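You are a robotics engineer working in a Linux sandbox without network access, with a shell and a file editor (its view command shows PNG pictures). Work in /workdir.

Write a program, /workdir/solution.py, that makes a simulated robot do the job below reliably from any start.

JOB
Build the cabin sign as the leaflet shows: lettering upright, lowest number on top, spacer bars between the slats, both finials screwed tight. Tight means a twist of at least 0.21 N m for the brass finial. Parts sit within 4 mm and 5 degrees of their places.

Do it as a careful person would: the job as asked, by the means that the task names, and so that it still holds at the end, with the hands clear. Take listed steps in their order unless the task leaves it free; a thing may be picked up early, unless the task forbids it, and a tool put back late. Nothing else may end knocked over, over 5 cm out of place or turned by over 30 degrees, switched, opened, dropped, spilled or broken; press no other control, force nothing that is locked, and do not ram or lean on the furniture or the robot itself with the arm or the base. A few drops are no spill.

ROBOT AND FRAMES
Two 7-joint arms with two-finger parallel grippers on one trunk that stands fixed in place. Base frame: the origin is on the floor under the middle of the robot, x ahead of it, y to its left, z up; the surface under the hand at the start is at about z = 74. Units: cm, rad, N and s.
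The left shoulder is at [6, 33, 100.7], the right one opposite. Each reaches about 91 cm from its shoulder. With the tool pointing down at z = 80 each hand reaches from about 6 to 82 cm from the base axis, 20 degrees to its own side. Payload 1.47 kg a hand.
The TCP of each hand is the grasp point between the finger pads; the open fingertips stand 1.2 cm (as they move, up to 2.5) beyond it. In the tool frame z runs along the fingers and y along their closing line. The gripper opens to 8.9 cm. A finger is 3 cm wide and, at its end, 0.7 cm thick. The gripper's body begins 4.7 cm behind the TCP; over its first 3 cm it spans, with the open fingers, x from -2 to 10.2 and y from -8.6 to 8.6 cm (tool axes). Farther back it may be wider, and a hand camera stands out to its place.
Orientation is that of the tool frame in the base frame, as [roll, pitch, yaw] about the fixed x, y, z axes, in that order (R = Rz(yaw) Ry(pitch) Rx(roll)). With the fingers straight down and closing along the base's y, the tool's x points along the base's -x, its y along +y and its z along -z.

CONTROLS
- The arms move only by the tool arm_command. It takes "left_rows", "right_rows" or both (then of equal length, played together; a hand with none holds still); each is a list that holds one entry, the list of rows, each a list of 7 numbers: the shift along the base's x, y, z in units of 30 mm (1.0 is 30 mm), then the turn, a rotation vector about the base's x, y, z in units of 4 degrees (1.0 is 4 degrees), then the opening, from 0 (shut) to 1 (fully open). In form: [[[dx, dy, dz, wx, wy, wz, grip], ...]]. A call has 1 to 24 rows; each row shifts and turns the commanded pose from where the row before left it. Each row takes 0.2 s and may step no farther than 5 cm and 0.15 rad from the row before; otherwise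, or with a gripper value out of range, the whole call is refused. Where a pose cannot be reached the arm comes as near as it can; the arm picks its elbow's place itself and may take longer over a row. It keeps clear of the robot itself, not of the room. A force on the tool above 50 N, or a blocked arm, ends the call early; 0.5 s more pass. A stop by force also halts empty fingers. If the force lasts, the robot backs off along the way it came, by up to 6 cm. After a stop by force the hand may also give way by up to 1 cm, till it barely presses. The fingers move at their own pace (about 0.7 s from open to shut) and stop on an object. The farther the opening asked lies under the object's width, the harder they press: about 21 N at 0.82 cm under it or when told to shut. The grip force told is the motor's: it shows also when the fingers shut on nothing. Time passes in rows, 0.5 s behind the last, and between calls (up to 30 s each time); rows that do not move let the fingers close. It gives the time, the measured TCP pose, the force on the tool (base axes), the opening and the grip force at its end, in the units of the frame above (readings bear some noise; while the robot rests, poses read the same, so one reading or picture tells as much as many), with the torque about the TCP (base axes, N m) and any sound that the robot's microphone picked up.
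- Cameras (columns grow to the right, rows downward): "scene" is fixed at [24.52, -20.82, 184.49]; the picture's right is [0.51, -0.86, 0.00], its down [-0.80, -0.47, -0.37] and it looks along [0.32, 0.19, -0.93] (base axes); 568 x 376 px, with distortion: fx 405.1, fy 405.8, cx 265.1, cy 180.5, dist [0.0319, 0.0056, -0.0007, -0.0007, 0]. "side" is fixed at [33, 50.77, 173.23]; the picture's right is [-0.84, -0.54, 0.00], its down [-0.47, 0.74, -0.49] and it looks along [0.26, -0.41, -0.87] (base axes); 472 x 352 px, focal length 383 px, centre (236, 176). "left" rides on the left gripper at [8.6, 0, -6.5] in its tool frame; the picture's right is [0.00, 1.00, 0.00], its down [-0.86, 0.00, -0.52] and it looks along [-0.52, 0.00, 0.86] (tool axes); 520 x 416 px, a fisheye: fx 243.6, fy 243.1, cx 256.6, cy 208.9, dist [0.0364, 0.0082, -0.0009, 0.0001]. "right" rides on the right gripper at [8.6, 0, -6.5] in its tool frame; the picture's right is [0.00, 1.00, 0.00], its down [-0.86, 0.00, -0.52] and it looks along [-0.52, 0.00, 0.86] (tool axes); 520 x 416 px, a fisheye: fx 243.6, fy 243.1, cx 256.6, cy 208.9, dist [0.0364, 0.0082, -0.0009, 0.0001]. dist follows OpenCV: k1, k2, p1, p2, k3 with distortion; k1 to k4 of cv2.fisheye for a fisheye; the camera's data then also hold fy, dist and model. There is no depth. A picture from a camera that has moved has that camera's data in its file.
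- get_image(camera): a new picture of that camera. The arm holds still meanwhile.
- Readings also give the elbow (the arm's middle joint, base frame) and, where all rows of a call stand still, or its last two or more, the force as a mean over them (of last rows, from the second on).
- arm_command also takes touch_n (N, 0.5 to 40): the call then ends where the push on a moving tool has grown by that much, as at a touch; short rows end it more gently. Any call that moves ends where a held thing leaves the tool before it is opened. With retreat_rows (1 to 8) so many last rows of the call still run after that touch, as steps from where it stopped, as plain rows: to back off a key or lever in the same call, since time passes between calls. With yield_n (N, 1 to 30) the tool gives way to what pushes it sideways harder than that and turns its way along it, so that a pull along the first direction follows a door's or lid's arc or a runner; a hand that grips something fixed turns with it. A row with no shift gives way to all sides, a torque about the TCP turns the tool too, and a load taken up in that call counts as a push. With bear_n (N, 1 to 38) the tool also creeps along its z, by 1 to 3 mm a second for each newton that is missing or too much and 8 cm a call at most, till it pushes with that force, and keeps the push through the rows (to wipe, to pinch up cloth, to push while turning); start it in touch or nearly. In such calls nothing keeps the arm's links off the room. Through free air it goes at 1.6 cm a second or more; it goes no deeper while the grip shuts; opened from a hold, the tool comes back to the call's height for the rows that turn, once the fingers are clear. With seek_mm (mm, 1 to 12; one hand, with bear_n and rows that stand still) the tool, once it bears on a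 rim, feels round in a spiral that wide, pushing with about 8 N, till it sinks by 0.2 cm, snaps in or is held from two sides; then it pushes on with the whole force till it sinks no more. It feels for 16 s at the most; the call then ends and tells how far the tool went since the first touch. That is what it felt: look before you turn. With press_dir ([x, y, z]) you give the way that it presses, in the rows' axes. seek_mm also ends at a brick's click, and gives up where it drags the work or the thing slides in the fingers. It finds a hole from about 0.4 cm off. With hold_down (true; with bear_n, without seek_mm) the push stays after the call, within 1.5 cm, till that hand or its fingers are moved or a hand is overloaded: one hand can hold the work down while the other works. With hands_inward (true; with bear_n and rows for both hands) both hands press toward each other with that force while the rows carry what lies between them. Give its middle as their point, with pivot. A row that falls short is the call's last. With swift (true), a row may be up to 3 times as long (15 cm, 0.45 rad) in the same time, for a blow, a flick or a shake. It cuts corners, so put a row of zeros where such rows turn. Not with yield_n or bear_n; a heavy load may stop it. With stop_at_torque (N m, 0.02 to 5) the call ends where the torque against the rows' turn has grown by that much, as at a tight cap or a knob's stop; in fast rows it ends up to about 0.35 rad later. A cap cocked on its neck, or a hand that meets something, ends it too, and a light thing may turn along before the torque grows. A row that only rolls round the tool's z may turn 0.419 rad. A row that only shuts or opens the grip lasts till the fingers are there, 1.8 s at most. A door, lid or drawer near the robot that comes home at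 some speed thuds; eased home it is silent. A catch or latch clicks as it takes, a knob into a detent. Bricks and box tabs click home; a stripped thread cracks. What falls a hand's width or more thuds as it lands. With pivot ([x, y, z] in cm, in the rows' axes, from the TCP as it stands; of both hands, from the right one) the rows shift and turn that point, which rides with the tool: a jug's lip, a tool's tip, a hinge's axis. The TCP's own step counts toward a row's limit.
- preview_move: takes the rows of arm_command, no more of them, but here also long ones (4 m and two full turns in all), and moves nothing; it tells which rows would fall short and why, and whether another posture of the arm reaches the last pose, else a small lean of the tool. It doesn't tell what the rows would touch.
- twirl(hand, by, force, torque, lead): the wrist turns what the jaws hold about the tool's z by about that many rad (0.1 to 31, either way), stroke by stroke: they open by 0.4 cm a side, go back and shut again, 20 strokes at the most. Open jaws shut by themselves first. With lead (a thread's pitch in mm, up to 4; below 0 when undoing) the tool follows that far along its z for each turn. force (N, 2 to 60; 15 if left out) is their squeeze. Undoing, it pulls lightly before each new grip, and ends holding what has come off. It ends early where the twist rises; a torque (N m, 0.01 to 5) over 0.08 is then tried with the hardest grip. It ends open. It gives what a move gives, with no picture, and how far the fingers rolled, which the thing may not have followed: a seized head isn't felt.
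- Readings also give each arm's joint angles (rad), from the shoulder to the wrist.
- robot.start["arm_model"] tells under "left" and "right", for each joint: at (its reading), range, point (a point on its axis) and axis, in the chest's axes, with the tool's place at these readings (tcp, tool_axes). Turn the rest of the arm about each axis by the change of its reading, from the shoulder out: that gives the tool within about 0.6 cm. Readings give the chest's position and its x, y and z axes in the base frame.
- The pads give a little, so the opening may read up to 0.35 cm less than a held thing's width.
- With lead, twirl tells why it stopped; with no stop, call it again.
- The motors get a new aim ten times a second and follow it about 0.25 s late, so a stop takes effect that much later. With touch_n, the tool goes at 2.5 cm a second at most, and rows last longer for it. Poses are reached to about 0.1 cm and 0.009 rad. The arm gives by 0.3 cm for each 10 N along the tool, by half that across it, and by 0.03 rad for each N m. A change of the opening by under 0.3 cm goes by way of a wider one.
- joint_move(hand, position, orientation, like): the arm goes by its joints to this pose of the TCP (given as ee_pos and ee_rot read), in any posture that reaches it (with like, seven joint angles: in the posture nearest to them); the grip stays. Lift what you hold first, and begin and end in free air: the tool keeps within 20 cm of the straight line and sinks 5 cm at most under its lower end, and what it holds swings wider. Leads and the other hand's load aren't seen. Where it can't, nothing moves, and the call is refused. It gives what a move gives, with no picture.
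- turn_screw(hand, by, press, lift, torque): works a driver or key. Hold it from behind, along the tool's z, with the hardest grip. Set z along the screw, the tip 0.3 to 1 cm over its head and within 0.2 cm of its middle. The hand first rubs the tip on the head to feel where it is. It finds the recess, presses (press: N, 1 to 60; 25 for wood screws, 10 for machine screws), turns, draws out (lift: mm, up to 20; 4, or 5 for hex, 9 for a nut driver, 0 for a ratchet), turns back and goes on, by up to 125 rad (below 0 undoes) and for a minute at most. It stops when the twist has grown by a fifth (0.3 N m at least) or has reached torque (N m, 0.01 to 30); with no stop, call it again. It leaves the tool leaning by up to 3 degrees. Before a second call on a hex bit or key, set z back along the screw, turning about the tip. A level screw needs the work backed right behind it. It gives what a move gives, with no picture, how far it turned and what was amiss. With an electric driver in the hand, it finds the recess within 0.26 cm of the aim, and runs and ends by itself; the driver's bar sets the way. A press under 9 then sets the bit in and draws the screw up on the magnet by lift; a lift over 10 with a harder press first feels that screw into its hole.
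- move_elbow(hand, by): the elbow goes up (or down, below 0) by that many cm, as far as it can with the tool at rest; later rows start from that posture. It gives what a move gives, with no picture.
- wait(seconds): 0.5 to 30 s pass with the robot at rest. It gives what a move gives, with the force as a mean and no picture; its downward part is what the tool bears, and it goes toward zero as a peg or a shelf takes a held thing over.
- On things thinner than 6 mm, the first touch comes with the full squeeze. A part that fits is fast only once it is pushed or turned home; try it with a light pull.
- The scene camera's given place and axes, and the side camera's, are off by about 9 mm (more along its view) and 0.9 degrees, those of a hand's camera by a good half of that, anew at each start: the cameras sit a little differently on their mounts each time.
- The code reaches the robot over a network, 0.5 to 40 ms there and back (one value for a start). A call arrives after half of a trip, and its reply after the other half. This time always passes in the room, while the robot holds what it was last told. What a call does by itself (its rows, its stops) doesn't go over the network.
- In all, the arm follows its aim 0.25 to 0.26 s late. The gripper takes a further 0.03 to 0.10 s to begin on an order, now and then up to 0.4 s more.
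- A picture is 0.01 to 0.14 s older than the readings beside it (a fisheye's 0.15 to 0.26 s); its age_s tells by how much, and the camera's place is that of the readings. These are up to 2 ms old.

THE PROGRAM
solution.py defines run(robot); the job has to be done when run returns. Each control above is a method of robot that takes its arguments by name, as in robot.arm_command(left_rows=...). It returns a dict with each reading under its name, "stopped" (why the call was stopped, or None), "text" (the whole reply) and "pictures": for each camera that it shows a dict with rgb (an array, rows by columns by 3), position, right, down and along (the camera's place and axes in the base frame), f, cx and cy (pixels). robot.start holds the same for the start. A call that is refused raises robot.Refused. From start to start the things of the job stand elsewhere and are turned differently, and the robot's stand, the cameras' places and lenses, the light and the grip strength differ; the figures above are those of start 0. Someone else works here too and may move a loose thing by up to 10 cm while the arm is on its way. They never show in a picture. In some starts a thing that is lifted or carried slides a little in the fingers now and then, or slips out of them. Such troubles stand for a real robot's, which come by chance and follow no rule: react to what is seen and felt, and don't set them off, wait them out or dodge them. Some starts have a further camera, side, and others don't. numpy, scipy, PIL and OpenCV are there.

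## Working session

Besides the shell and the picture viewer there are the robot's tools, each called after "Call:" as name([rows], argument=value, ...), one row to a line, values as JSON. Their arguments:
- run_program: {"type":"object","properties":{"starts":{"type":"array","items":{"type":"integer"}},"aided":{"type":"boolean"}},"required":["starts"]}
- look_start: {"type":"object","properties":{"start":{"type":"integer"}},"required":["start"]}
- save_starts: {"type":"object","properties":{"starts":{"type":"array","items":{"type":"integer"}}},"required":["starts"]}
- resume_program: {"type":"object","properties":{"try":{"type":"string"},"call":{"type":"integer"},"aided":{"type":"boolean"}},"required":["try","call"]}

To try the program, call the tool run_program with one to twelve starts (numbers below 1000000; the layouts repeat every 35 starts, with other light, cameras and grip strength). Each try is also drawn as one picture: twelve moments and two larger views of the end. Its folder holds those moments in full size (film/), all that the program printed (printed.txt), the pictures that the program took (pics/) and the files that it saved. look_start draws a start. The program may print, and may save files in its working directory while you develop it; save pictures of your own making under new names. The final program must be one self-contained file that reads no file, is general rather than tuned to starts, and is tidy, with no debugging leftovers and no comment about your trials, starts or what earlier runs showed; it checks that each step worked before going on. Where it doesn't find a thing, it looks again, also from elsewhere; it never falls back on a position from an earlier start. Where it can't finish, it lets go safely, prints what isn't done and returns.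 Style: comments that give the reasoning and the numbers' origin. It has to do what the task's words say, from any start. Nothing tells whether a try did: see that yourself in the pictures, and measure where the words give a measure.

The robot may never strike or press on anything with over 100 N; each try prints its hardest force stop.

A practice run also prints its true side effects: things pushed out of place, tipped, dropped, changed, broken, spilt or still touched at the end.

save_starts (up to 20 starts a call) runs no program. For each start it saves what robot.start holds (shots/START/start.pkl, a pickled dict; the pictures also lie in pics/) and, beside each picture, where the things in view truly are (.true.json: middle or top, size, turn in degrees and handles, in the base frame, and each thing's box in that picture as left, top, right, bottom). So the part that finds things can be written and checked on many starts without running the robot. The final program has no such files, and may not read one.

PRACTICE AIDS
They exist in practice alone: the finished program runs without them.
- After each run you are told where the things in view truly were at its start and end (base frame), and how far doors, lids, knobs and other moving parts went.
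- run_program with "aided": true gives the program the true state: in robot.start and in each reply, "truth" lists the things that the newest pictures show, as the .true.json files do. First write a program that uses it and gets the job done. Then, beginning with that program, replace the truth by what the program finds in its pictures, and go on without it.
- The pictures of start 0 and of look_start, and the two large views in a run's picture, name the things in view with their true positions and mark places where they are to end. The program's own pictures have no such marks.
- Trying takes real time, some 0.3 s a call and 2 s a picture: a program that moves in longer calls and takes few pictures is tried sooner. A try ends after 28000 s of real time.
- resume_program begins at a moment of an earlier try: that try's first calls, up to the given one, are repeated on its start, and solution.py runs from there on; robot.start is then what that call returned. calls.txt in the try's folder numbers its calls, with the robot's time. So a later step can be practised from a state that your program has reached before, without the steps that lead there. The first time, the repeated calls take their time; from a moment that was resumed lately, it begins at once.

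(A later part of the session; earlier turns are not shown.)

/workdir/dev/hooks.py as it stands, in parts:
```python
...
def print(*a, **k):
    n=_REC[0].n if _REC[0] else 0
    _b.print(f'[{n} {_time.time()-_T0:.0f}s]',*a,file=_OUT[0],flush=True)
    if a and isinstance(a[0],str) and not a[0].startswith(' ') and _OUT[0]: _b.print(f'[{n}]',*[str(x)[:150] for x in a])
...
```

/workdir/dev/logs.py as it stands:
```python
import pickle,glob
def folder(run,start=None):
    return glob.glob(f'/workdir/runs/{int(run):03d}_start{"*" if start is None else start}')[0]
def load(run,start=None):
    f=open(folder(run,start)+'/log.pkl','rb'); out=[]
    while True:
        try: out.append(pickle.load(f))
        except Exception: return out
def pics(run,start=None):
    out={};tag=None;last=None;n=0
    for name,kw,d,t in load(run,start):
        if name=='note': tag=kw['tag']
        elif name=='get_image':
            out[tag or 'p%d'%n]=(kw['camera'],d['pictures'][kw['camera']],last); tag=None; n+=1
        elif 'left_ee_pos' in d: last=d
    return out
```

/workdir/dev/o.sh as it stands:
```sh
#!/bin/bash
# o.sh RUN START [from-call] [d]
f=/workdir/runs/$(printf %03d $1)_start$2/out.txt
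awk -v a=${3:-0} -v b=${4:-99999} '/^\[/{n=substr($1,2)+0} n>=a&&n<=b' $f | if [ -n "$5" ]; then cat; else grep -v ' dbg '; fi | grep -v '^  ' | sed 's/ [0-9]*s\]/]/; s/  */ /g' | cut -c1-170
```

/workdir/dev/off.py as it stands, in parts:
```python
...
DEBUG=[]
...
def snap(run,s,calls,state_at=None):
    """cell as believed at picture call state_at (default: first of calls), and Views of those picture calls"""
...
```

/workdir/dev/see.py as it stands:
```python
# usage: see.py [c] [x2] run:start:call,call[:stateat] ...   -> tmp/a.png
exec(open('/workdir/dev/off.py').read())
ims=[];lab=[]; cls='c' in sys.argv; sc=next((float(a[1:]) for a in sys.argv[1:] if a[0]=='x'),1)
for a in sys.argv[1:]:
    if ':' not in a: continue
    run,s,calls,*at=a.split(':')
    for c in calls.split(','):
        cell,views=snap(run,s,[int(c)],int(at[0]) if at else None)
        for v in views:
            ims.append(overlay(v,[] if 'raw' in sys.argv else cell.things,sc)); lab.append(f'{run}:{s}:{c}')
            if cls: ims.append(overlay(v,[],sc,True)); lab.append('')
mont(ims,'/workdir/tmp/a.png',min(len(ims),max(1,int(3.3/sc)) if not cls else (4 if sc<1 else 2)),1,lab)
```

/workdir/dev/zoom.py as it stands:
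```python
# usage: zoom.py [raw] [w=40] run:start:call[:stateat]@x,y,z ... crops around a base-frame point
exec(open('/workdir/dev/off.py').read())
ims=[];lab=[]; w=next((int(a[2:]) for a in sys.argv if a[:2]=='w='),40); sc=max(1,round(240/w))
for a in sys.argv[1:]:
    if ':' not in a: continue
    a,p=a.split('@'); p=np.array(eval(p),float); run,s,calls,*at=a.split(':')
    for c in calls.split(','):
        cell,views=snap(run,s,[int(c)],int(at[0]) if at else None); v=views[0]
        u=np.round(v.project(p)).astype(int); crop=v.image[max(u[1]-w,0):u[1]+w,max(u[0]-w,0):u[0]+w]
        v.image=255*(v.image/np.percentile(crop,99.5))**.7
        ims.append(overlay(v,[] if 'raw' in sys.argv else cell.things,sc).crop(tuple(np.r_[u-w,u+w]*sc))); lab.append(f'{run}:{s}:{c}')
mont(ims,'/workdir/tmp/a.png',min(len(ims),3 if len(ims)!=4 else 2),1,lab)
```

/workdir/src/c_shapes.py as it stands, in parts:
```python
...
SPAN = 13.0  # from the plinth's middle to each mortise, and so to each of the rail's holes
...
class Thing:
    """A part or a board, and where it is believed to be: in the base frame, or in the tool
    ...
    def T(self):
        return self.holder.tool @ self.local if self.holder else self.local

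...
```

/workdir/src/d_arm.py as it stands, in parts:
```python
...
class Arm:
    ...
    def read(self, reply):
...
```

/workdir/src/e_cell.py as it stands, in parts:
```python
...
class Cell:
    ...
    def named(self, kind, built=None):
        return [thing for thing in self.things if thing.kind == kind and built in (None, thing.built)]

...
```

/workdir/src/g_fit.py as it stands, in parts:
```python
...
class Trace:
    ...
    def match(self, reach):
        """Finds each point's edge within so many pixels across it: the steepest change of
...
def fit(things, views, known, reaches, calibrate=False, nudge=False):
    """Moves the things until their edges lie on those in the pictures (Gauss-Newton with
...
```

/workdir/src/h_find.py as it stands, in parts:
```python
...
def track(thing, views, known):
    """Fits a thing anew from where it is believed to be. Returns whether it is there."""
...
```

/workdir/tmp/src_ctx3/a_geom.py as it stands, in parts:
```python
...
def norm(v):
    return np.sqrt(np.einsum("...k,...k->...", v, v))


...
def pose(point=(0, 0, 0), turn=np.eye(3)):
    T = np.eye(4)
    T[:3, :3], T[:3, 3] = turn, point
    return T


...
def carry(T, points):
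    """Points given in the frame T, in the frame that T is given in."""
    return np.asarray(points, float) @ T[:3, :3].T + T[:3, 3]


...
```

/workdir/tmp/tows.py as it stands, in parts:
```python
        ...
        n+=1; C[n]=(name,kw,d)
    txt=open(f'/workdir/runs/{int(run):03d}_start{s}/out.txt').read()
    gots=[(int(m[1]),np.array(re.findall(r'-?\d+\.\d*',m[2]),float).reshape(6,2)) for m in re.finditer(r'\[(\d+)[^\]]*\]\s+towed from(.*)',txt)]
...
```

```bash
cd /workdir && export OMP_NUM_THREADS=1 && cat src/c_shapes.py | sed -n 1,175p; python dev/see.py x1.5 26:58:305,311 2>&1 | tail -3
```

```text
# --------------------------------------------------------------------------------------
# The kit. Outer sizes are the kit's; joints and fittings were measured in close pictures.
# --------------------------------------------------------------------------------------
TABLE_Z = 74.0
PLINTH = np.array([34.0, 11.0, 3.6])
SPAN = 13.0  # from the plinth's middle to each mortise, and so to each of the rail's holes
MORTISE = 2.3
POST_WIDTH, POST_HEIGHT = 3.4, 18.2
TENON_WIDTH, TENON_LENGTH = 2.0, 2.2
STUD_RADIUS, STUD_LENGTH = 0.3, 2.2
GROOVE_WIDTH, GROOVE_DEPTH = 1.4, 1.0
SLAT = np.array([24.3, 1.2, 3.6])
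SPACER = np.array([24.3, 1.2, 1.2])
RAIL = np.array([31.0, 4.2, 1.2])
RAIL_HOLE_RADIUS = 0.4
BALL_RADIUS, BALL_HEIGHT, FOOT_RADIUS = 1.45, 2.75, 1.27  # of the finial
FINIAL_MIDDLE = (BALL_RADIUS - BALL_HEIGHT) / 2 * Z  # from the middle of its ball
BOARD = np.array([33.0, 19.0, 0.8])
# Each slat's number and name, and where the name ends. Read from the slat's middle, the number
# runs from -9.3 to -6.25 cm on all of them, and the name begins at -5.4 cm.
SLATS = {"blue": ("18", "WILLOW", 9.1), "red": ("16", "ROWAN", 6.9),
         "black": ("14", "BIRCH", 5.1), "green": ("12", "ALDER", 5.9)}
NUMBER_FROM, NUMBER_TO, NAME_FROM = -9.3, -6.25, -5.4
CORNERS = np.array(list(itertools.product((-1, 1), repeat=3)), float)


class Shape:
    """Boxes (for hiding and colliding) and edges (for fitting to pictures) of one thing."""

    def __init__(self, colour):
        self.colour = colour
        self.boxes, self.samples, self.rods, self.balls = [], [], [], []

    @property
    def half(self):
        return self.boxes[0][1]

    @property
    def long_axis(self):
        return X if self.half[0] > self.half[2] else Z

    def edge(self, a, b, one, other):
        """A straight edge between the faces with these two outward normals."""
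        a, b = np.array(a, float), np.array(b, float)
        count = max(3, int(norm(b - a) / (0.8 if norm(b - a) > 6 else 0.25)))
        for share in np.linspace(0, 1, count + 2)[1:-1]:
            self.samples.append((a + share * (b - a), unit(b - a), one, other))

    def prism(self, outline, bottom, top):
        """The edges of a prism along z. Its outline runs anticlockwise, a hole's clockwise."""
        points = np.array([[x, y, 0.0] for x, y in outline])
        sides = unit(np.cross(np.roll(points, -1, 0) - points, Z))
        for k, (a, b) in enumerate(zip(points, np.roll(points, -1, 0))):
            self.edge(a + top * Z, b + top * Z, sides[k], Z)
            self.edge(a + bottom * Z, b + bottom * Z, sides[k], -Z)
            if np.cross(sides[k - 1], sides[k])[2] > 0.5:
                self.edge(a + bottom * Z, a + top * Z, sides[k - 1], sides[k])

    def block(self, middle, size, colour=None, edges=True):
        middle, half = np.array(middle, float), np.array(size, float) / 2
        self.boxes.append((middle, half, colour or self.colour))
        if edges:
            self.prism(rectangle(middle, half), middle[2] - half[2], middle[2] + half[2])
        return self

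    def ring(self, middle, radius, face, hole):
        for angle in np.arange(16) * np.pi / 8:
            out = heading(angle)
            self.samples.append((middle + radius * out, np.cross(Z, out), face,
                                 -out if hole else out))

    def outline(self, eye):
        """The edge points that face an eye at this place in the shape's frame: their
        places, their edges' directions, and the ways out of the solid."""
        self.samples = np.reshape(self.samples, (-1, 4, 3))
        point, along, one, other = self.samples.transpose(1, 0, 2)
        sight = unit(eye - point)
        a, b = (one * sight).sum(1), (other * sight).sum(1)
        keep = np.maximum(a, b) > 0.02
        groups = [(point[keep], along[keep], unit(one + other)[keep])]
        for middle, radius in self.rods:
            out = unit(np.cross(Z, eye - middle)) * [[1], [-1]]
            groups.append((middle + radius * out, np.array([Z, Z]), out))
        for middle, radius in self.balls:
            frame = axes(eye - middle, np.array([0.3, 0.5, 0.1]))
            out = np.array([heading(a) for a in np.arange(32) * np.pi / 16]) @ frame.T
            sine = min(radius / norm(eye - middle), 0.9)
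            rim = middle + radius * (np.sqrt(1 - sine ** 2) * out + sine * frame[:, 2])
            groups.append((rim, np.cross(frame[:, 2], out), out))
        return [np.concatenate(column) for column in zip(*groups)]


def rectangle(middle, half):
    return [(middle[0] + i * half[0], middle[1] + j * half[1])
            for i, j in ((1, 1), (-1, 1), (-1, -1), (1, -1))]


def plinth_shape():
    shape = Shape("wood").block((0, 0, 0), PLINTH)
    for end in (-SPAN, SPAN):
        hole = rectangle((end, 0), (MORTISE / 2, MORTISE / 2))
        shape.prism(hole[::-1], -PLINTH[2] / 2, PLINTH[2] / 2)
    return shape


def post_shape():
    """Origin in the middle of the body, z towards the stud, x out of the groove."""
    w, h, g = POST_WIDTH / 2, POST_HEIGHT / 2, GROOVE_WIDTH / 2
    shape = Shape("wood").block((0, 0, 0), (2 * w, 2 * w, 2 * h), edges=False)
    floor = w - GROOVE_DEPTH
    shape.prism(rectangle((0, 0), (w, w)) + [(w, -g), (floor, -g), (floor, g), (w, g)], -h, h)
    shape.block((0, 0, -h - TENON_LENGTH / 2), (TENON_WIDTH, TENON_WIDTH, TENON_LENGTH))
    shape.block((0, 0, h + STUD_LENGTH / 2), (0.42, 0.42, STUD_LENGTH), "steel", edges=False)
    shape.rods = [((h + z) * Z, STUD_RADIUS) for z in np.linspace(0.3, STUD_LENGTH - 0.3, 6)]
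    return shape


def rail_shape():
    shape = Shape("wood").block((0, 0, 0), RAIL)
    for end, side in itertools.product((-SPAN, SPAN), (-1, 1)):
        shape.ring(end * X + side * RAIL[2] / 2 * Z, RAIL_HOLE_RADIUS, side * Z, hole=True)
    return shape


def finial_shape():
    """Origin in the middle of the ball, the threaded foot, 1 cm high, towards -z."""
    shape = Shape("brass").block((0, 0, 0), (1.65, 1.65, 1.65), edges=False)
    shape.block((0, 0, 0.5 - BALL_HEIGHT), (1.7, 1.7, 1.0), edges=False)
    shape.balls = [(np.zeros(3), BALL_RADIUS)]
    shape.rods = [((z - BALL_HEIGHT) * Z, FOOT_RADIUS) for z in (0.2, 0.5, 0.8)]
    shape.ring(-BALL_HEIGHT * Z, FOOT_RADIUS, -Z, hole=False)
    return shape


def stud_shape():
    """The end of a post's stud that stands out of the rail, origin at its tip."""
    shape = Shape("steel").block((0, 0, -0.5), (0.4, 0.4, 0.9), edges=False)
    shape.rods = [(-z * Z, STUD_RADIUS) for z in np.linspace(0.1, 0.65, 8)]
    return shape


def slat_board_shape():
    """x towards the block with the two sockets, which is the end far from the robot."""
    shape = Shape("board").block((0, 0, 0), BOARD)
    shape.block((13.2, 0, 1.5), (4.6, 17.0, 2.2), "pine")
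    return shape


def spacer_board_shape():
    shape = Shape("board").block((0, 0, 0), BOARD)
    for x in (-11.0, 4.2):
        shape.block((x, 0.5, 0.8), (0.9, 17.0, 0.8), "pine")
    return shape


SHAPES = {"plinth": plinth_shape(), "post": post_shape(), "rail": rail_shape(),
          "finial": finial_shape(), "stud": stud_shape(),
          "spacer": Shape("cream").block((0, 0, 0), SPACER),
          "slat board": slat_board_shape(), "spacer board": spacer_board_shape(),
          **{colour: Shape(colour).block((0, 0, 0), SLAT)
             for colour in SLATS}}


class Boxes:
    """Boxes in the base frame, each a pose and its half sizes."""

    def __init__(self, boxes):
        poses = np.reshape([T for T, _ in boxes], (-1, 4, 4))
        self.half = np.reshape([half for _, half in boxes], (-1, 1, 3))
        self.turn = poses[:, :3, :3]
        self.middle = poses[:, None, :3, 3]

    def distance(self, points):
        """Signed distance from each point to the nearest box."""
```

View /workdir/tmp/a.png

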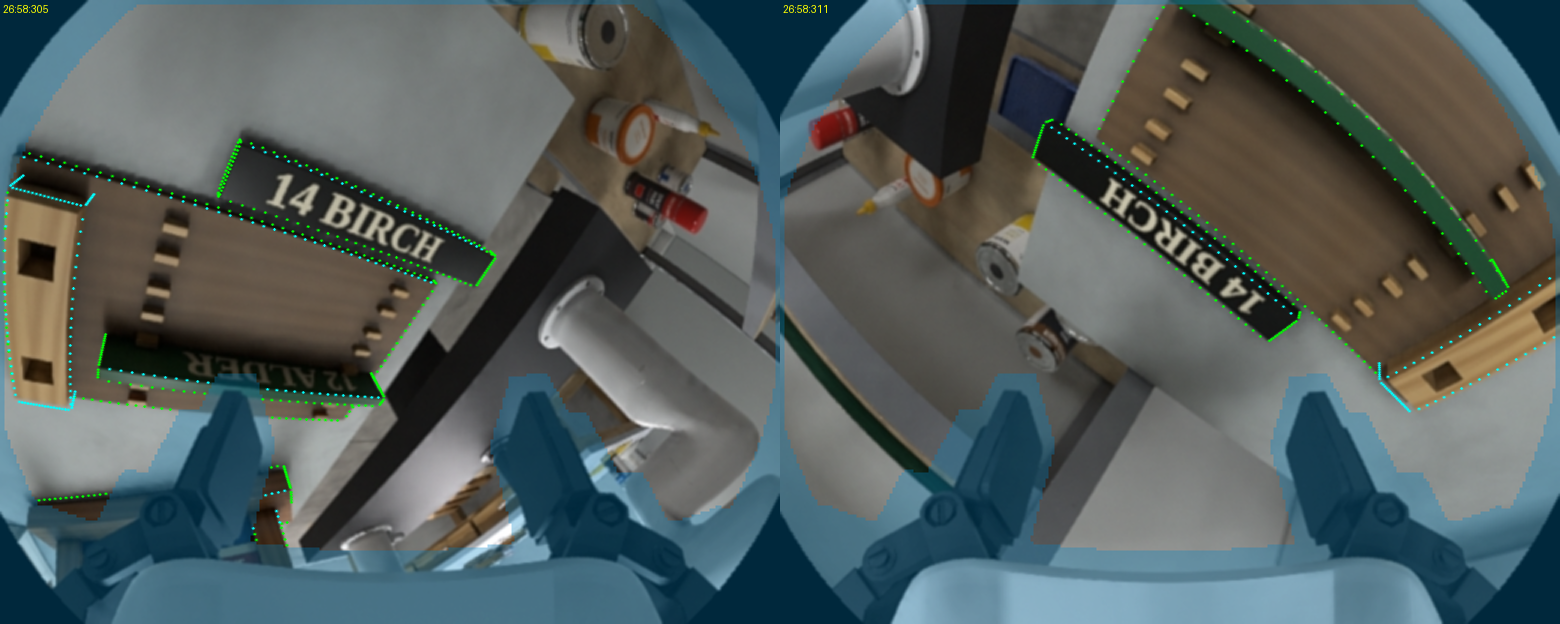

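```bash
cd /workdir && echo == 118; dev/o.sh 26 118 160 195 d | grep -v "dbg [a-z]* \[" | cut -c1-130 | head -30; dev/o.sh 26 118 612 727 d | grep -v "dbg [a-z]* \[" | grep -vE "dbg (track|->)" | cut -c1-130; dev/o.sh 26 118 631 631 d; echo == 77; dev/o.sh 26 77 560 610 | cut -c1-150
```

```text
== 118
[161] dbg track post [59.71 0.48 0.41]
[161] dbg -> [59.71 0.48 0.41] [0.08 0. ]
[161] dbg track plinth [95.84 0.57 0.63]
[161] dbg -> [95.84 0.57 0.63] [0.04 0. ]
[161] off [ 0.06 0.07 -0.71] turn [-0.09 -0.02 0.13] hold [0.05 0.06 8.84] mouths [65.51 13.73]
[163] seat [-0.4 -0.1 0.3] [ 0. -0.05 0.02] [0.09 0.02 0.14]
[168] dbg track plinth [140.66 0.65 0.7 ]
[168] dbg -> [140.66 0.65 0.7 ] [0.04 0.01]
[168] dbg track post [65.49 0.53 0.55]
[168] dbg -> [65.49 0.53 0.55] [0.05 0. ]
[175] built False [0. 0.05 0. ] [ 0.02 -0.1 90.47]
[175] the post is not seen to sit in its place
[187] dbg track plinth [220.65 0.65 0.63]
[187] dbg -> [220.65 0.65 0.63] [0.04 0. ]
[187] dbg track red [125.79 0.68 0.8 ]
[187] dbg -> [125.79 0.68 0.8 ] [0.09 0. ]
[187] dbg track finial [51.98 0.63 0.49]
[187] dbg -> [51.98 0.63 0.49] [0.14 0. ]
[187] dbg track rail [297.52 0.78 0.78]
[187] dbg -> [297.52 0.78 0.78] [0.12 0. ]
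[187] dbg track post [164.64 0.55 0.54]
[187] dbg -> [164.64 0.55 0.54] [0.07 0. ]
[187] review post [65.58 13.77 86.76] False lost
[187] == checkpoint post
[613] built True [-0.03 0.14 0.12] [-0. 0.74 -0. ]
[613] == checkpoint finial
[631] the stud is not where it was
[637] review plinth [54.23 7.47 75.79] True lost
[637] == checkpoint finial
[643] the stud is not where it was
[649] review plinth [54.26 7.46 75.79] True lost
[649] == checkpoint finial
[655] off [-0.54 0.48 2.18] turn [-0.26 1. -0.05] hold [-0.13 0.04 1.08] mouths [43.44 0.65]
[659] off [ 0.03 -0.09 2.44] turn [ 0.25 -0.01 -0.05] hold [-0.1 0.04 1.08] mouths [43.4 0.63]
[660] at 0.3 [-0.03 0.05 0.34]
[662] entered [0.01 0.03 0.12] [ 0.6 0.4 -0.2] [0.03 0. 0.02]
[662] the finial did not go in; trying again
[666] off [ 0.24 -0.07 2.42] turn [ 0.26 0.01 -0.05] hold [-0.25 0.05 1.19] mouths [43.34 0.71]
[667] at 0.3 [-0.13 -0.09 0.2 ]
[669] entered [-0.07 -0.09 0.03] [-0.3 0.1 0.2] [ 0.01 0.05 -0.01]
[669] the finial did not go in; trying again
[673] off [-0.1 0.04 2.43] turn [ 0.24 -0. -0.09] hold [-0.3 0.03 1.22] mouths [43.36 0.75]
[674] at 0.3 [-0.09 0. 0.2 ]
[676] entered [-0.08 -0.04 -0.04] [-0.2 0.5 1.5] [ 0.06 0.01 -0.02]
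[676] the finial did not go in; trying again
[680] off [ 0. -0.06 2.44] turn [ 0.25 -0. -0.09] hold [-0.23 0.04 1.19] mouths [43.32 0.79]
[681] at 0.3 [-0. 0.08 0.32]
[683] entered [0.13 0.05 0.01] [-0.3 1.1 0.2] [-0.03 -0.03 0. ]
[683] the finial did not go in; trying again
[687] off [ 0.02 -0.12 2.35] turn [ 0.4 -0.02 -0.09] hold [-0.25 0.01 1.19] mouths [43.27 0.88]
[688] at 0.3 [0.12 0.05 0.44]
[690] entered [ 0.09 0.03 -0.01] [-0.3 0.2 0.5] [-0.01 0. 0. ]
[690] the finial did not go in; trying again
[694] off [-0.01 -0. 2.4 ] turn [0.05 0.27 0.36] hold [-0.23 0.03 1.18] mouths [43.22 0.91]
[695] at 0.3 [ 0.02 -0.08 0.28]
[697] entered [-0.01 -0.03 -0.01] [ 0.5 0.1 -0.5] [0.01 0.02 0. ]
[697] the finial did not go in; trying again
[701] off [ 0.08 -0.06 2.45] turn [ 0.57 -0.04 -0.12] hold [-0.22 0.03 1.17] mouths [43.18 0.99]
[702] at 0.3 [-0.08 0.08 0.31]
[704] entered [-0.06 0.12 0.02] [-0.3 0.1 0.1] [ 0. 0. -0.01]
[704] the finial did not go in; trying again
[708] off [-0.04 0.45 2.4 ] turn [-0.06 -0.18 0.32] hold [-0.23 0.04 1.2 ] mouths [43.21 0.65]
[709] at 0.3 [ 0.01 -0.24 0.34]
[711] entered [ 0.02 -0.23 -0.43] [-1.3 1.9 -0.4] [ 0.01 0.03 -0.01]
[715] pull 0.76 [ 2.67 1.56 -2.23]
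[720] plumb None [ 0.39 -0.57 0.44] [ 0.14 -0.03 1.06] [ 3.8 0. -0.6]
[721] twirl None 15.533 None [0.01 0.07 0.88]
[722] twirl the twist at the wrist rose to the torque asked for 17.104 None [-0.01 -0.04 0.6 ]
[727] built True [-0.1 -0. 0.04] [-0. 2.41 -0. ]
[727] the sign is built
[631] dbg track finial [21.39 0.62 0.63]
[631] dbg -> [21.39 0.62 0.63] [0.18 0.01]
[631] dbg track stud [3.97 0.29 0.5 ]
[631] dbg -> [3.97 0.29 0.5 ] [0.11 0. ]
[631] the stud is not where it was
== 77
[563] off [0.06 0. 2.38] turn [ 0.23 -0.19 0.15] hold [-0.12 -0.04 1.05] mouths [58.68 14.02]
[564] at 0.3 [ 0.04 -0.06 0.26]
[566] entered [ 0.04 -0.07 -0.4 ] [-1.2 0.3 -1. ] [-0.02 -0.02 0.01]
[570] pull 0.43 [-0.03 -0.18 -4.2 ]
[575] plumb None [ 0.19 -0.14 0.47] [-0.1 -0.03 1.1 ] [ 0.8 -1.5 0.2]
[576] twirl None 19.373 None [-0.05 -0.04 0.8 ]
[577] twirl it turns too hard, or the strokes slip, at about 0.31 N m 13.614 None [0.01 0.1 0.64]
[579] twist None [-0.01 -0.02 0.15]
[581] the finial does not hold a twist of 0.25 N m
[596] review finial [58.55 14.13 99.84] False lost
[596] == checkpoint finial
[602] plumb None [-0.05 0.16 0.1 ] [-0.04 0.2 1.03] [-1.5 2.7 0.1]
[603] twirl None 17.802 None [-0.2 0.11 0.84]
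[604] twirl the twist at the wrist rose to the torque asked for 4.869 None [-0.04 0.15 0.84]
[610] built True [-0.05 0.25 -0.06] [ 0. -6.12 -0. ]
[610] == checkpoint finial
[610] no hand can take the finial to its place
[610] laying the finial on a free spot
```

```bash
cd /workdir && export OMP_NUM_THREADS=1 && cd dev && python - <<'EOF'
from logs import *
n=0
for name,kw,d,t in load(26,77)[1:]:
    if name=='note' or 'refused' in d: continue
    n+=1
    if n in (577,): print({k:v for k,v in d.items() if not k.startswith(('left','right','chest','text'))}, d.get('text','')[-300:])
EOF
cd ..; dev/o.sh 26 118 100 260 d | grep -E "groove|built|hand|checkp" ; grep -h "twirl" runs/026_*/out.txt | grep -v "twirl None" | sed 's/.*twirl //; s/ [0-9.]* None.*//' | sort | uniq -c; python dev/zoom.py w=9 26:118:630,631,654,655@43,1,97.5 2>&1 | tail -3; cp tmp/a.png tmp/b.png; python dev/see.py raw x1 26:118:167,168,175 | tail -1
```

```text
{'stopped': 'it turns too hard, or the strokes slip, at about 0.31 N m', 'clock': 1019.3, 'fingers rolled': 13.614, 'strokes': 7, 'pictures': {}} t angles: [0.887, 0.284, 0.045, 2.51, 0.436, -1.028, -0.878]
right_elbow: [14.15, -22.22, 127.39]
chest position: [-0.01, 0.01, 100.69]
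chest axes: [[1.0, 0.0, 0.0], [0.0, 1.0, 0.0], [0.0, 0.0, 1.0]]
fingers rolled: 13.614
strokes: 7
stopped: it turns too hard, or the strokes slip, at about 0.31 N m
[121] dbg groove [ 0.05 0. -0.13 0. ] [0.16 1.72 0.57 0. ]
[136] dbg groove [ 0. 0. -0.04 0. ] [0. 0. 0.82 0. ]
[152] dbg groove [ 0. 0. -0.05 -0.03] [0. 0. 0.25 0.41]
[156] dbg groove [ 0. 0. -0.04 -0.02] [0. 0. 0.25 0.54]
[161] dbg groove [ 0. 0. -0.03 -0.02] [0. 0. 0.24 0.6 ]
[168] dbg groove [ 0. 0. -0. -0.03] [0. 0. 0.04 0.73]
[175] dbg groove [-0.03 0. -0. -0.03] [0.4 0. 0.04 0.73]
[175] built False [0. 0.05 0. ] [ 0.02 -0.1 90.47]
[187] == checkpoint post
[197] dbg groove [ 0. -0.01 -0.04 -0.04] [0. 0.37 0.33 0.69]
[213] dbg groove [ 0.8 -0.06 0. -0.03] [0.74 0.26 0. 0.14]
[217] dbg groove [ 0.74 -0.05 0. -0.02] [0.8 0.27 0. 0.16]
[222] dbg groove [ 0.85 -0.05 0. -0.04] [0.81 0.27 0. 0.14]
[229] dbg groove [ 0.76 -0.08 0. -0.03] [0.97 0.06 0. 0.16]
[229] built True [-0.09 0.06 -0. ] [ 0.19 -0.01 0.22]
[229] == checkpoint post
[239] dbg groove [ 0. 0.18 -0.04 0. ] [0. 0.65 1.66 0. ]
[256] dbg groove [ 1.01 -0.16 0. 0. ] [0.26 1.03 0. 0. ]
[260] dbg groove [ 0.86 -0.15 0. 0. ] [0.3 1.02 0. 0. ]
      1 it turns too hard, or the strokes slip, at about 0.30 N m
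      1 it turns too hard, or the strokes slip, at about 0.31 N m
      1 it turns too hard, or the strokes slip, at about 0.32 N m
     18 the twist at the wrist rose to the torque asked for
```

View /workdir/tmp/b.png

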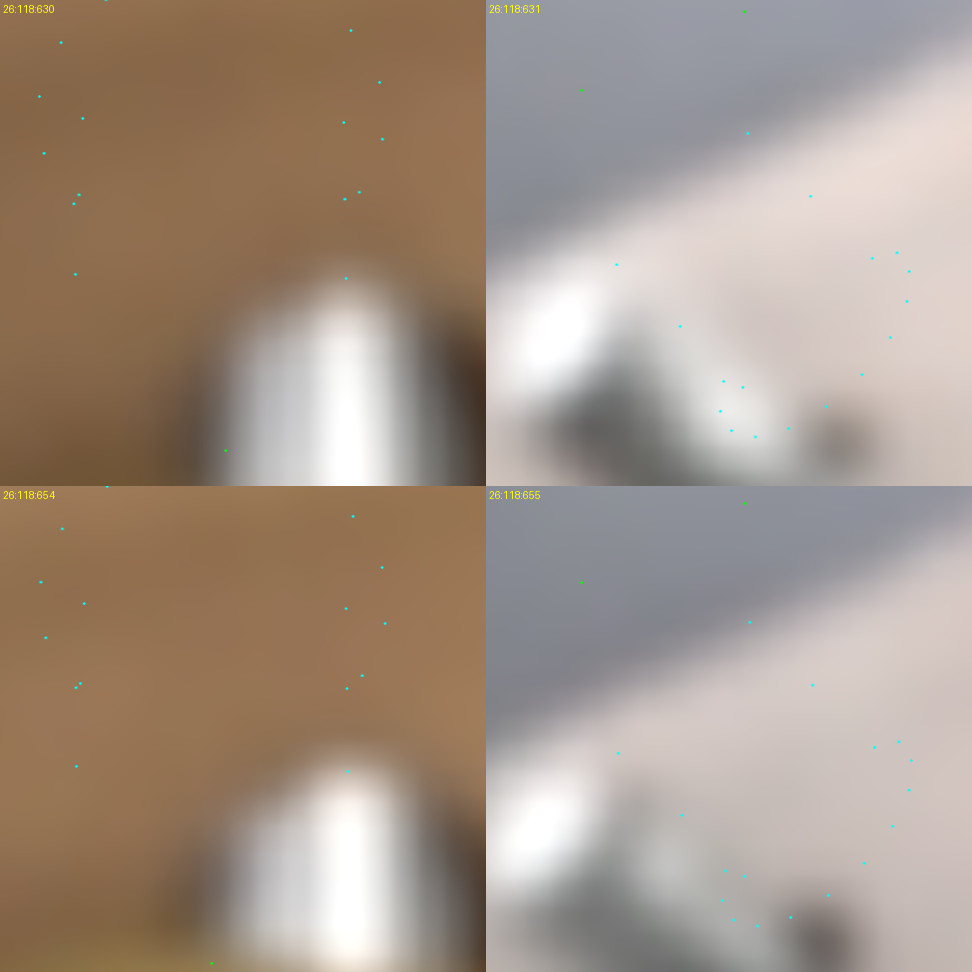

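View /workdir/tmp/a.png

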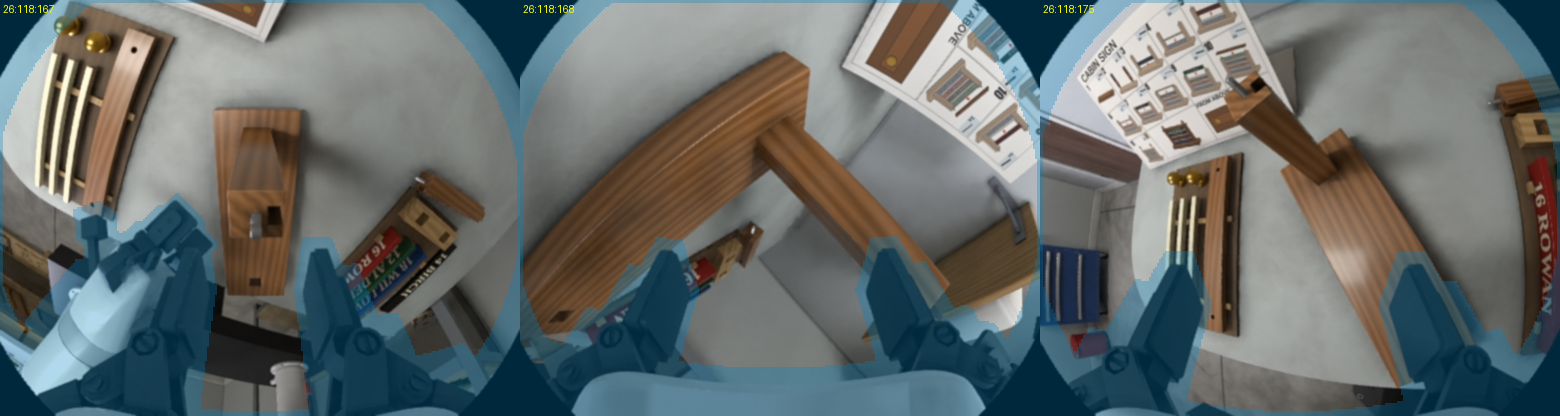

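```bash
cd /workdir && export OMP_NUM_THREADS=1 && cat dev/zoom.py; sed -n 84,135p src/f_view.py; grep -c "finial did not go in" runs/02[36]_*/out.txt | tr '\n' ' '; for s in 77 80 68 62 86; do echo == $s; grep -B4 -A5 "finial did not go in" runs/026_start$s/out.txt | grep -v dbg | grep -E "entered|off|did not" | sed 's/ [0-9]*s\]/]/; s/  */ /g' | cut -c1-130; done
```

```text
# usage: zoom.py [raw] [w=40] run:start:call[:stateat]@x,y,z ... crops around a base-frame point
exec(open('/workdir/dev/off.py').read())
ims=[];lab=[]; w=next((int(a[2:]) for a in sys.argv if a[:2]=='w='),40); sc=max(1,round(240/w))
for a in sys.argv[1:]:
    if ':' not in a: continue
    a,p=a.split('@'); p=np.array(eval(p),float); run,s,calls,*at=a.split(':')
    for c in calls.split(','):
        cell,views=snap(run,s,[int(c)],int(at[0]) if at else None); v=views[0]
        u=np.round(v.project(p)).astype(int); crop=v.image[max(u[1]-w,0):u[1]+w,max(u[0]-w,0):u[0]+w]
        v.image=255*(v.image/np.percentile(crop,99.5))**.7
        ims.append(overlay(v,[] if 'raw' in sys.argv else cell.things,sc).crop(tuple(np.r_[u-w,u+w]*sc))); lab.append(f'{run}:{s}:{c}')
mont(ims,'/workdir/tmp/a.png',min(len(ims),3 if len(ims)!=4 else 2),1,lab)
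    def __init__(self, arm, picture):
        self.camera = arm.camera
        turn = np.column_stack([picture["right"], picture["down"], picture["along"]])
        self.given = pose(picture["position"], rot(rotvec(turn)))
        self.nudge = np.eye(4)  # what is left of the camera's errors at this place
        arm.locate(self.given)
        self.tools = {hand: hand.tool for hand in (arm, arm.other)}
        self.image = blur(picture["rgb"].astype(np.float32), 0.6)
        # How far each ray gets before it meets the robot. The first nine boxes of a hand are
        # all that its own camera sees of it.
        parts = [(T, half + 0.25) for T, half in arm.boxes()[:9] + arm.other.boxes()]
        depth = np.where(self.camera.lit, self.depth(Boxes(parts)), 0)
        self.free = ndimage.minimum_filter(depth, 3).astype(np.float32)
        self.brightness = np.log(self.image.mean(2) + 12)
        self.chance = self.materials()

    @property
    def T(self):
        return self.camera.placed(self.given) @ self.camera.fix @ self.nudge

    def move(self, step):
        self.nudge = self.nudge @ small_move(step)

    @property
    def eye(self):
        return self.T[:3, 3]

    def depth(self, boxes):
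        rays = self.camera.rays
        return boxes.meet(self.eye, rays.reshape(-1, 3) @ self.T[:3, :3].T).reshape(rays.shape[:2])

    def tones(self):
        """Warmth, hue and brightness of each pixel against those of the table near it."""
        tones = np.log(self.image + 12) @ TONES.T  # 12 grey levels drown the grain in the dark
        rays = self.camera.rays @ self.T[:3, :3].T
        spot = self.eye + rays * (TABLE_Z - self.eye[2]) / np.minimum(rays[..., 2:], -0.01)
        few = cv2.resize(tones, self.free.shape[::-1])
        grey = (norm(few[..., :2]) < 0.24) & (few[..., 2] > np.log(50)) & (self.free > 200)
        table = grey & (np.abs(spot[..., 0] - 62) < 30) & (np.abs(spot[..., 1]) < 56)
        chosen = next(mask for mask in (table, grey, self.camera.lit) if mask.sum() > 500)
        usual = np.median(few[chosen], 0)
        off = few - usual
        # Paper, floor and deep shadows would mislead; daylight shifts the warmth, not the hue.
        plain = table & (np.abs(off) < [0.13, 0.03, 0.7]).all(2)
        sums = cv2.resize(np.dstack([off * plain[..., None], plain]), None, fx=1 / 4, fy=1 / 4,
                          interpolation=cv2.INTER_AREA)
        sums = blur(sums, 4)
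        return tones - usual - cv2.resize(sums[..., :3] / (sums[..., 3:] + 0.01), self.camera.size)

    def materials(self):
        """For each material, a map of the chance that a pixel shows it."""
        tones = self.tones()
runs/023_start40/out.txt:0 runs/023_start61/out.txt:1 runs/023_start65/out.txt:4 runs/023_start70/out.txt:0 runs/023_start73/out.txt:0 runs/023_start83/out.txt:0 runs/026_start118/out.txt:7 runs/026_start52/out.txt:0 runs/026_start54/out.txt:0 runs/026_start58/out.txt:0 runs/026_start62/out.txt:2 runs/026_start68/out.txt:2 runs/026_start75/out.txt:0 runs/026_start77/out.txt:3 runs/026_start78/out.txt:0 runs/026_start79/out.txt:0 runs/026_start80/out.txt:3 runs/026_start86/out.txt:1 == 77
[654] off [-0.02 -0.02 2.34] turn [ 0.21 -0.31 0.4 ] hold [-0.11 0.04 1.04] mouths [ 61.79 -11.77]
[657] entered [ 0.07 -0. -0.02] [0.7 0.7 0.9] [0. 0.03 0. ]
[657] the finial did not go in; trying again
[661] off [-0.11 -0.04 2.41] turn [-0.25 0.17 -0.02] hold [-0.09 0.06 1.02] mouths [ 61.8 -11.76]
[664] entered [ 0.09 0.1 -0. ] [ 0. -0.1 -0.9] [-0.01 0.01 -0.02]
[664] the finial did not go in; trying again
[668] off [-0.01 -0.04 2.36] turn [ 0.35 0.09 -0.01] hold [-0.12 0.03 1.02] mouths [ 61.78 -11.73]
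[671] entered [0. 0.03 0.02] [ 0.1 -0.2 0.2] [-0.02 0.01 0.02]
[671] the finial did not go in; trying again
[675] off [-0.12 0.05 2.34] turn [-0.05 0.01 -0.04] hold [-0.12 0.05 1.04] mouths [ 61.81 -11.76]
== 80
[578] off [-0.1 -0.06 2.4 ] turn [ 0.33 -0.41 0.26] hold [-0.09 0.06 0.96] mouths [60.7 -8.95]
[581] entered [ 0.07 -0.11 0.06] [-0.1 -0.5 0.4] [-0.03 0.05 -0.02]
[581] the finial did not go in; trying again
[585] off [0.13 0.05 2.43] turn [-0.22 0.09 -0.23] hold [-0.16 0.05 1.03] mouths [60.61 -8.95]
[588] entered [ 0.01 -0.05 -0.02] [0.2 0. 0.1] [-0.02 0.02 0. ]
[588] the finial did not go in; trying again
[592] off [0.06 0.22 2.42] turn [-0.19 0.1 0.29] hold [-0.13 0.06 1.01] mouths [60.56 -9.02]
[595] entered [-0.17 0. -0.03] [-0.3 0. 0. ] [-0.03 -0.02 0.01]
[595] the finial did not go in; trying again
[599] off [0.08 0.07 2.49] turn [ 0.29 0.14 -0.23] hold [-0.12 0.06 0.98] mouths [60.45 -9.07]
== 68
[682] off [-0.05 -0.01 2.4 ] turn [ 0.11 -0.06 -0.05] hold [-0.15 0.03 1.09] mouths [68.29 27.63]
[685] entered [0.01 0.1 0.02] [0.7 1.1 0.9] [-0.04 -0.02 -0.03]
[685] the finial did not go in; trying again
[689] off [-0.1 -0.09 2.37] turn [ 0.06 -0.1 -0.03] hold [-0.18 0.03 1.11] mouths [68.32 27.62]
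[692] entered [ 0.02 0.01 -0.08] [-0.9 -0.5 -0.9] [-0.02 0.01 0.01]
[692] the finial did not go in; trying again
[696] off [0.07 0.05 2.5 ] turn [-0.21 0.31 0.01] hold [-0.09 0.04 1.03] mouths [68.27 27.61]
== 62
[579] off [-0.14 -0.09 2.32] turn [ 0.12 0.29 -0.08] hold [-0.17 0.06 1.19] mouths [ 31.74 -16.07]
[582] entered [ 0.09 0.01 -0.03] [-0.5 0.4 -0.1] [ 0.02 0.02 -0.01]
[582] the finial did not go in; trying again
[586] off [-0.11 0.06 2.48] turn [-0.12 -0. 0.42] hold [-0.14 0.05 1.16] mouths [ 31.74 -16.07]
[626] off [-0.17 -0.01 2.4 ] turn [-0.33 -0.14 -0.08] hold [0.04 0.16 1.21] mouths [35.85 9.6 ]
[629] entered [ 0.01 -0.04 0.08] [-0.5 0.1 -0.1] [-0.03 0. 0. ]
[629] the finial did not go in; trying again
[633] off [ 0.17 -0.03 2.38] turn [-0.26 -0.02 -0.07] hold [-0.03 0.18 1.28] mouths [35.82 9.59]
== 86
[673] off [-0. -0.03 2.35] turn [ 0. -0.19 -0.05] hold [-0.06 0. 1.11] mouths [61.53 -4.08]
[676] entered [0.09 0.02 0.05] [ 0.4 -0.5 0.5] [ 0. 0. -0.02]
[676] the finial did not go in; trying again
[680] off [ 0.02 -0.09 2.42] turn [ 0.17 0.24 -0.04] hold [-0.13 -0.01 1.16] mouths [61.51 -4.09]
```

```bash
cd /workdir && export OMP_NUM_THREADS=1 && sed -n 195,250p src/c_shapes.py; cat > tmp/stud.py <<'EOF'
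exec(open('/workdir/dev/off.py').read())
import re,functools
load=functools.lru_cache(1)(load)
for run,s in [a.split(':') for a in sys.argv[1:]]:
    txt=open(f'/workdir/runs/{int(run):03d}_start{s}/out.txt').read(); txt=txt[txt.index('checkpoint finial'):]
    last=None
    for line in txt.split('\n'):
        m=re.match(r'\[(\d+) \d+s\]\s+(off|entered) \[(.*?)\]',line)
        if not m: continue
        v=np.array(m[3].split(),float)
        if m[2]=='off': last=int(m[1]),np.array(re.search(r'mouths \[(.*?)\]',line)[1].split(),float); continue
        n,old=last
        c,views=snap(run,s,[n-1,n]); rail=c.named('rail')[0]; fin=[t for t in c.things if t.holder][0]
        ok=track(rail,views,c.things); sc=DEBUG[-1][1]
        hole=min((carry(rail.T,e*SPAN*X) for e in(1,-1)),key=lambda p:norm(p[:2]-old))
        stud=Thing('stud',pose((*hole[:2],98.0)),level=True)
        _st=stiffness
        def stiffness(t,_st=_st): 
            f=_st(t)
            if t.kind=='stud': f[:2]=300
            return f
        fit([stud],views,c.things,(3,2,1.5)); stiffness=_st
        foot=old+v[:2]
        print(s,n,'IN ' if v[2]<-.22 else 'out',ok,sc,'miss old',v[:2],'rail',foot-hole[:2],'both',foot-stud.T[:2,3])
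EOF
python tmp/stud.py 26:118 26:80 26:77 26:68 26:62 26:86 26:52 26:54 23:65 | sed 's/  */ /g'
```

```text
    return pose((low + high) / 2), np.abs(high - low) / 2


def skin(box, step):
    """Points all over a box's surface, at most this far apart."""
    T, half = box
    ticks = [np.linspace(-1, 1, int(np.ceil(2 * h / step)) + 1) for h in half]
    grid = np.array(list(itertools.product(*ticks)))
    return carry(T, grid[np.abs(grid).max(1) == 1] * half)


@functools.lru_cache(None)
def skin_of(kind, step):
    shape, sphere = SHAPES[kind], unit(skin((np.eye(4), np.ones(3)), 1.0))
    return np.vstack([skin((pose(middle), half), step) for middle, half, _ in shape.boxes]
                     + [middle + radius * sphere for middle, radius in shape.balls])


class Thing:
    """A part or a board, and where it is believed to be: in the base frame, or in the tool
    frame of the arm that holds it."""

    def __init__(self, kind, T, level=False):
        self.kind, self.shape = kind, SHAPES[kind]
        self.local, self.holder = T, None
        self.level = level  # it rests level on the table or on another level thing
        self.sure = False  # it has been seen well enough to plan a hold on it
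        self.built = False  # it sits in its place in the sign
        self.missed = 0  # how often a hand has failed to get hold of it

    def __str__(self):
        return f"slat {SLATS[self.kind][0]}" if self.kind in SLATS else self.kind

    @property
    def T(self):
        return self.holder.tool @ self.local if self.holder else self.local

    def move(self, step):
        self.local = self.local @ small_move(step)

    def pass_to(self, holder):
        self.local = inv(holder.tool) @ self.T if holder else self.T
        if self.holder:
            self.holder.held = None
        if holder:
            holder.held = self
        self.holder, self.level = holder, False

    def boxes(self, T=None):
        T = self.T if T is None else T
        return [(T @ pose(middle), half) for middle, half, _ in self.shape.boxes]

    def skin(self, T=None, step=1.3):
        return carry(self.T if T is None else T, skin_of(self.kind, step))
118 594 IN True [106.15 0.62 0.81] miss old [-0.02 0.01] rail [ 0.01 -0.13] both [-0.02 -0.09]
118 659 out True [71.86 0.54 0.66] miss old [0.01 0.03] rail [-0.01 0.39] both [-0.04 0.39]
118 666 out True [75.23 0.55 0.71] miss old [-0.07 -0.09] rail [-0.09 0.3 ] both [-0.12 0.31]
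118 673 out True [84.3 0.6 0.7] miss old [-0.08 -0.04] rail [-0.08 0.35] both [-0.13 0.35]
118 680 out True [83.3 0.6 0.71] miss old [0.13 0.05] rail [0.11 0.45] both [0.08 0.45]
118 687 out True [70.57 0.53 0.68] miss old [0.09 0.03] rail [0.19 0.34] both [0.15 0.34]
118 694 out True [90.79 0.62 0.76] miss old [-0.01 -0.03] rail [0.01 0.31] both [-0.02 0.31]
118 701 out True [81.32 0.58 0.77] miss old [-0.06 0.12] rail [-0.06 0.49] both [-0.11 0.48]
118 708 IN True [92.62 0.64 0.78] miss old [ 0.02 -0.23] rail [ 0.05 -0.22] both [ 0.03 -0.23]
80 510 IN True [112.07 0.66 0.64] miss old [-0.1 -0.02] rail [0.02 0.1 ] both [-0.02 0.06]
80 578 out True [47.51 0.44 0.6 ] miss old [ 0.07 -0.11] rail [-0.03 -0.13] both [ 0.03 -0.12]
80 585 out True [40.69 0.4 0.55] miss old [ 0.01 -0.05] rail [-0.13 -0.02] both [-0.07 -0.05]
80 592 out True [48.25 0.42 0.54] miss old [-0.17 0. ] rail [0.42 0.25] both [0.41 0.25]
80 599 IN True [63.18 0.5 0.57] miss old [ 0.1 -0.02] rail [0.42 0.11] both [0.42 0.06]
77 563 IN True [51.49 0.51 0.57] miss old [ 0.04 -0.07] rail [-0.04 -0.02] both [ 0.01 -0.04]
77 654 out True [68.92 0.53 0.66] miss old [ 0.07 -0. ] rail [ 0.11 -0.09] both [ 0.09 -0.03]
77 661 out True [68.67 0.53 0.67] miss old [0.09 0.1 ] rail [0.11 0.03] both [0.1 0.08]
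77 668 out True [75.01 0.57 0.68] miss old [0. 0.03] rail [-0.13 -0.03] both [-0.08 0.02]
77 675 IN True [74.9 0.57 0.65] miss old [ 0.19 -0.02] rail [ 0.07 -0.11] both [ 0.13 -0.04]
68 581 IN True [117.52 0.62 0.5 ] miss old [ 0.01 -0.04] rail [ 0.13 -0.17] both [ 0.08 -0.12]
68 682 out True [108.79 0.62 0.76] miss old [0.01 0.1 ] rail [0.15 0.17] both [0.15 0.15]
68 689 out True [111.16 0.63 0.77] miss old [0.02 0.01] rail [0.2 0.08] both [0.19 0.07]
68 696 IN True [110.77 0.62 0.76] miss old [-0.07 0.01] rail [0.07 0.06] both [0.06 0.05]
62 579 out True [107.71 0.64 0.59] miss old [0.09 0.01] rail [0. 0.05] both [0.07 0.03]
62 586 IN True [109.4 0.64 0.6 ] miss old [ 0.02 -0.07] rail [-0.06 -0.07] both [ 0. -0.07]
62 626 out True [68.64 0.61 0.64] miss old [ 0.01 -0.04] rail [0.24 0.01] both [ 0.22 -0.03]
62 633 IN True [67.73 0.61 0.64] miss old [-0.05 0.04] rail [0.18 0.09] both [0.06 0.03]
86 610 IN True [58.02 0.49 0.55] miss old [0.08 0.04] rail [ 0.06 -0.07] both [ 0.07 -0.01]
86 673 out True [89.87 0.66 0.79] miss old [0.09 0.02] rail [ 0.32 -0.1 ] both [ 0.35 -0.05]
86 680 IN True [90.62 0.66 0.76] miss old [0.01 0.07] rail [ 0.21 -0.05] both [0.23 0.01]
52 471 IN True [81.52 0.57 0.69] miss old [-0.05 0.06] rail [0.03 0.07] both [-0.03 0.09]
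52 514 IN True [109.95 0.66 0.84] miss old [0.04 0. ] rail [-0.07 -0.01] both [0. 0.01]
54 466 IN True [78.41 0.52 0.46] miss old [-0. -0.03] rail [-0.04 -0.01] both [-0.01 -0.02]
54 539 IN True [89.79 0.56 0.36] miss old [-0.13 -0.01] rail [-0.24 -0.09] both [-0.16 -0.05]
65 531 IN True [84.04 0.54 0.63] miss old [-0.01 -0.12] rail [ 0.01 -0.24] both [ 0.01 -0.16]
65 618 out True [105.88 0.56 0.48] miss old [-0.01 -0.01] rail [ 0.18 -0.19] both [ 0.09 -0.14]
65 625 out True [102.94 0.55 0.47] miss old [-0.03 0.07] rail [ 0.21 -0.12] both [ 0.12 -0.1 ]
65 632 out True [106.79 0.56 0.5 ] miss old [-0. 0.16] rail [ 0.22 -0.03] both [0.13 0.06]
65 639 out True [103.06 0.55 0.47] miss old [ 0.06 -0.18] rail [ 0.26 -0.38] both [ 0.2 -0.41]
65 646 IN True [103.65 0.55 0.48] miss old [0.09 0.12] rail [ 0.31 -0.05] both [0.21 0.04]
```

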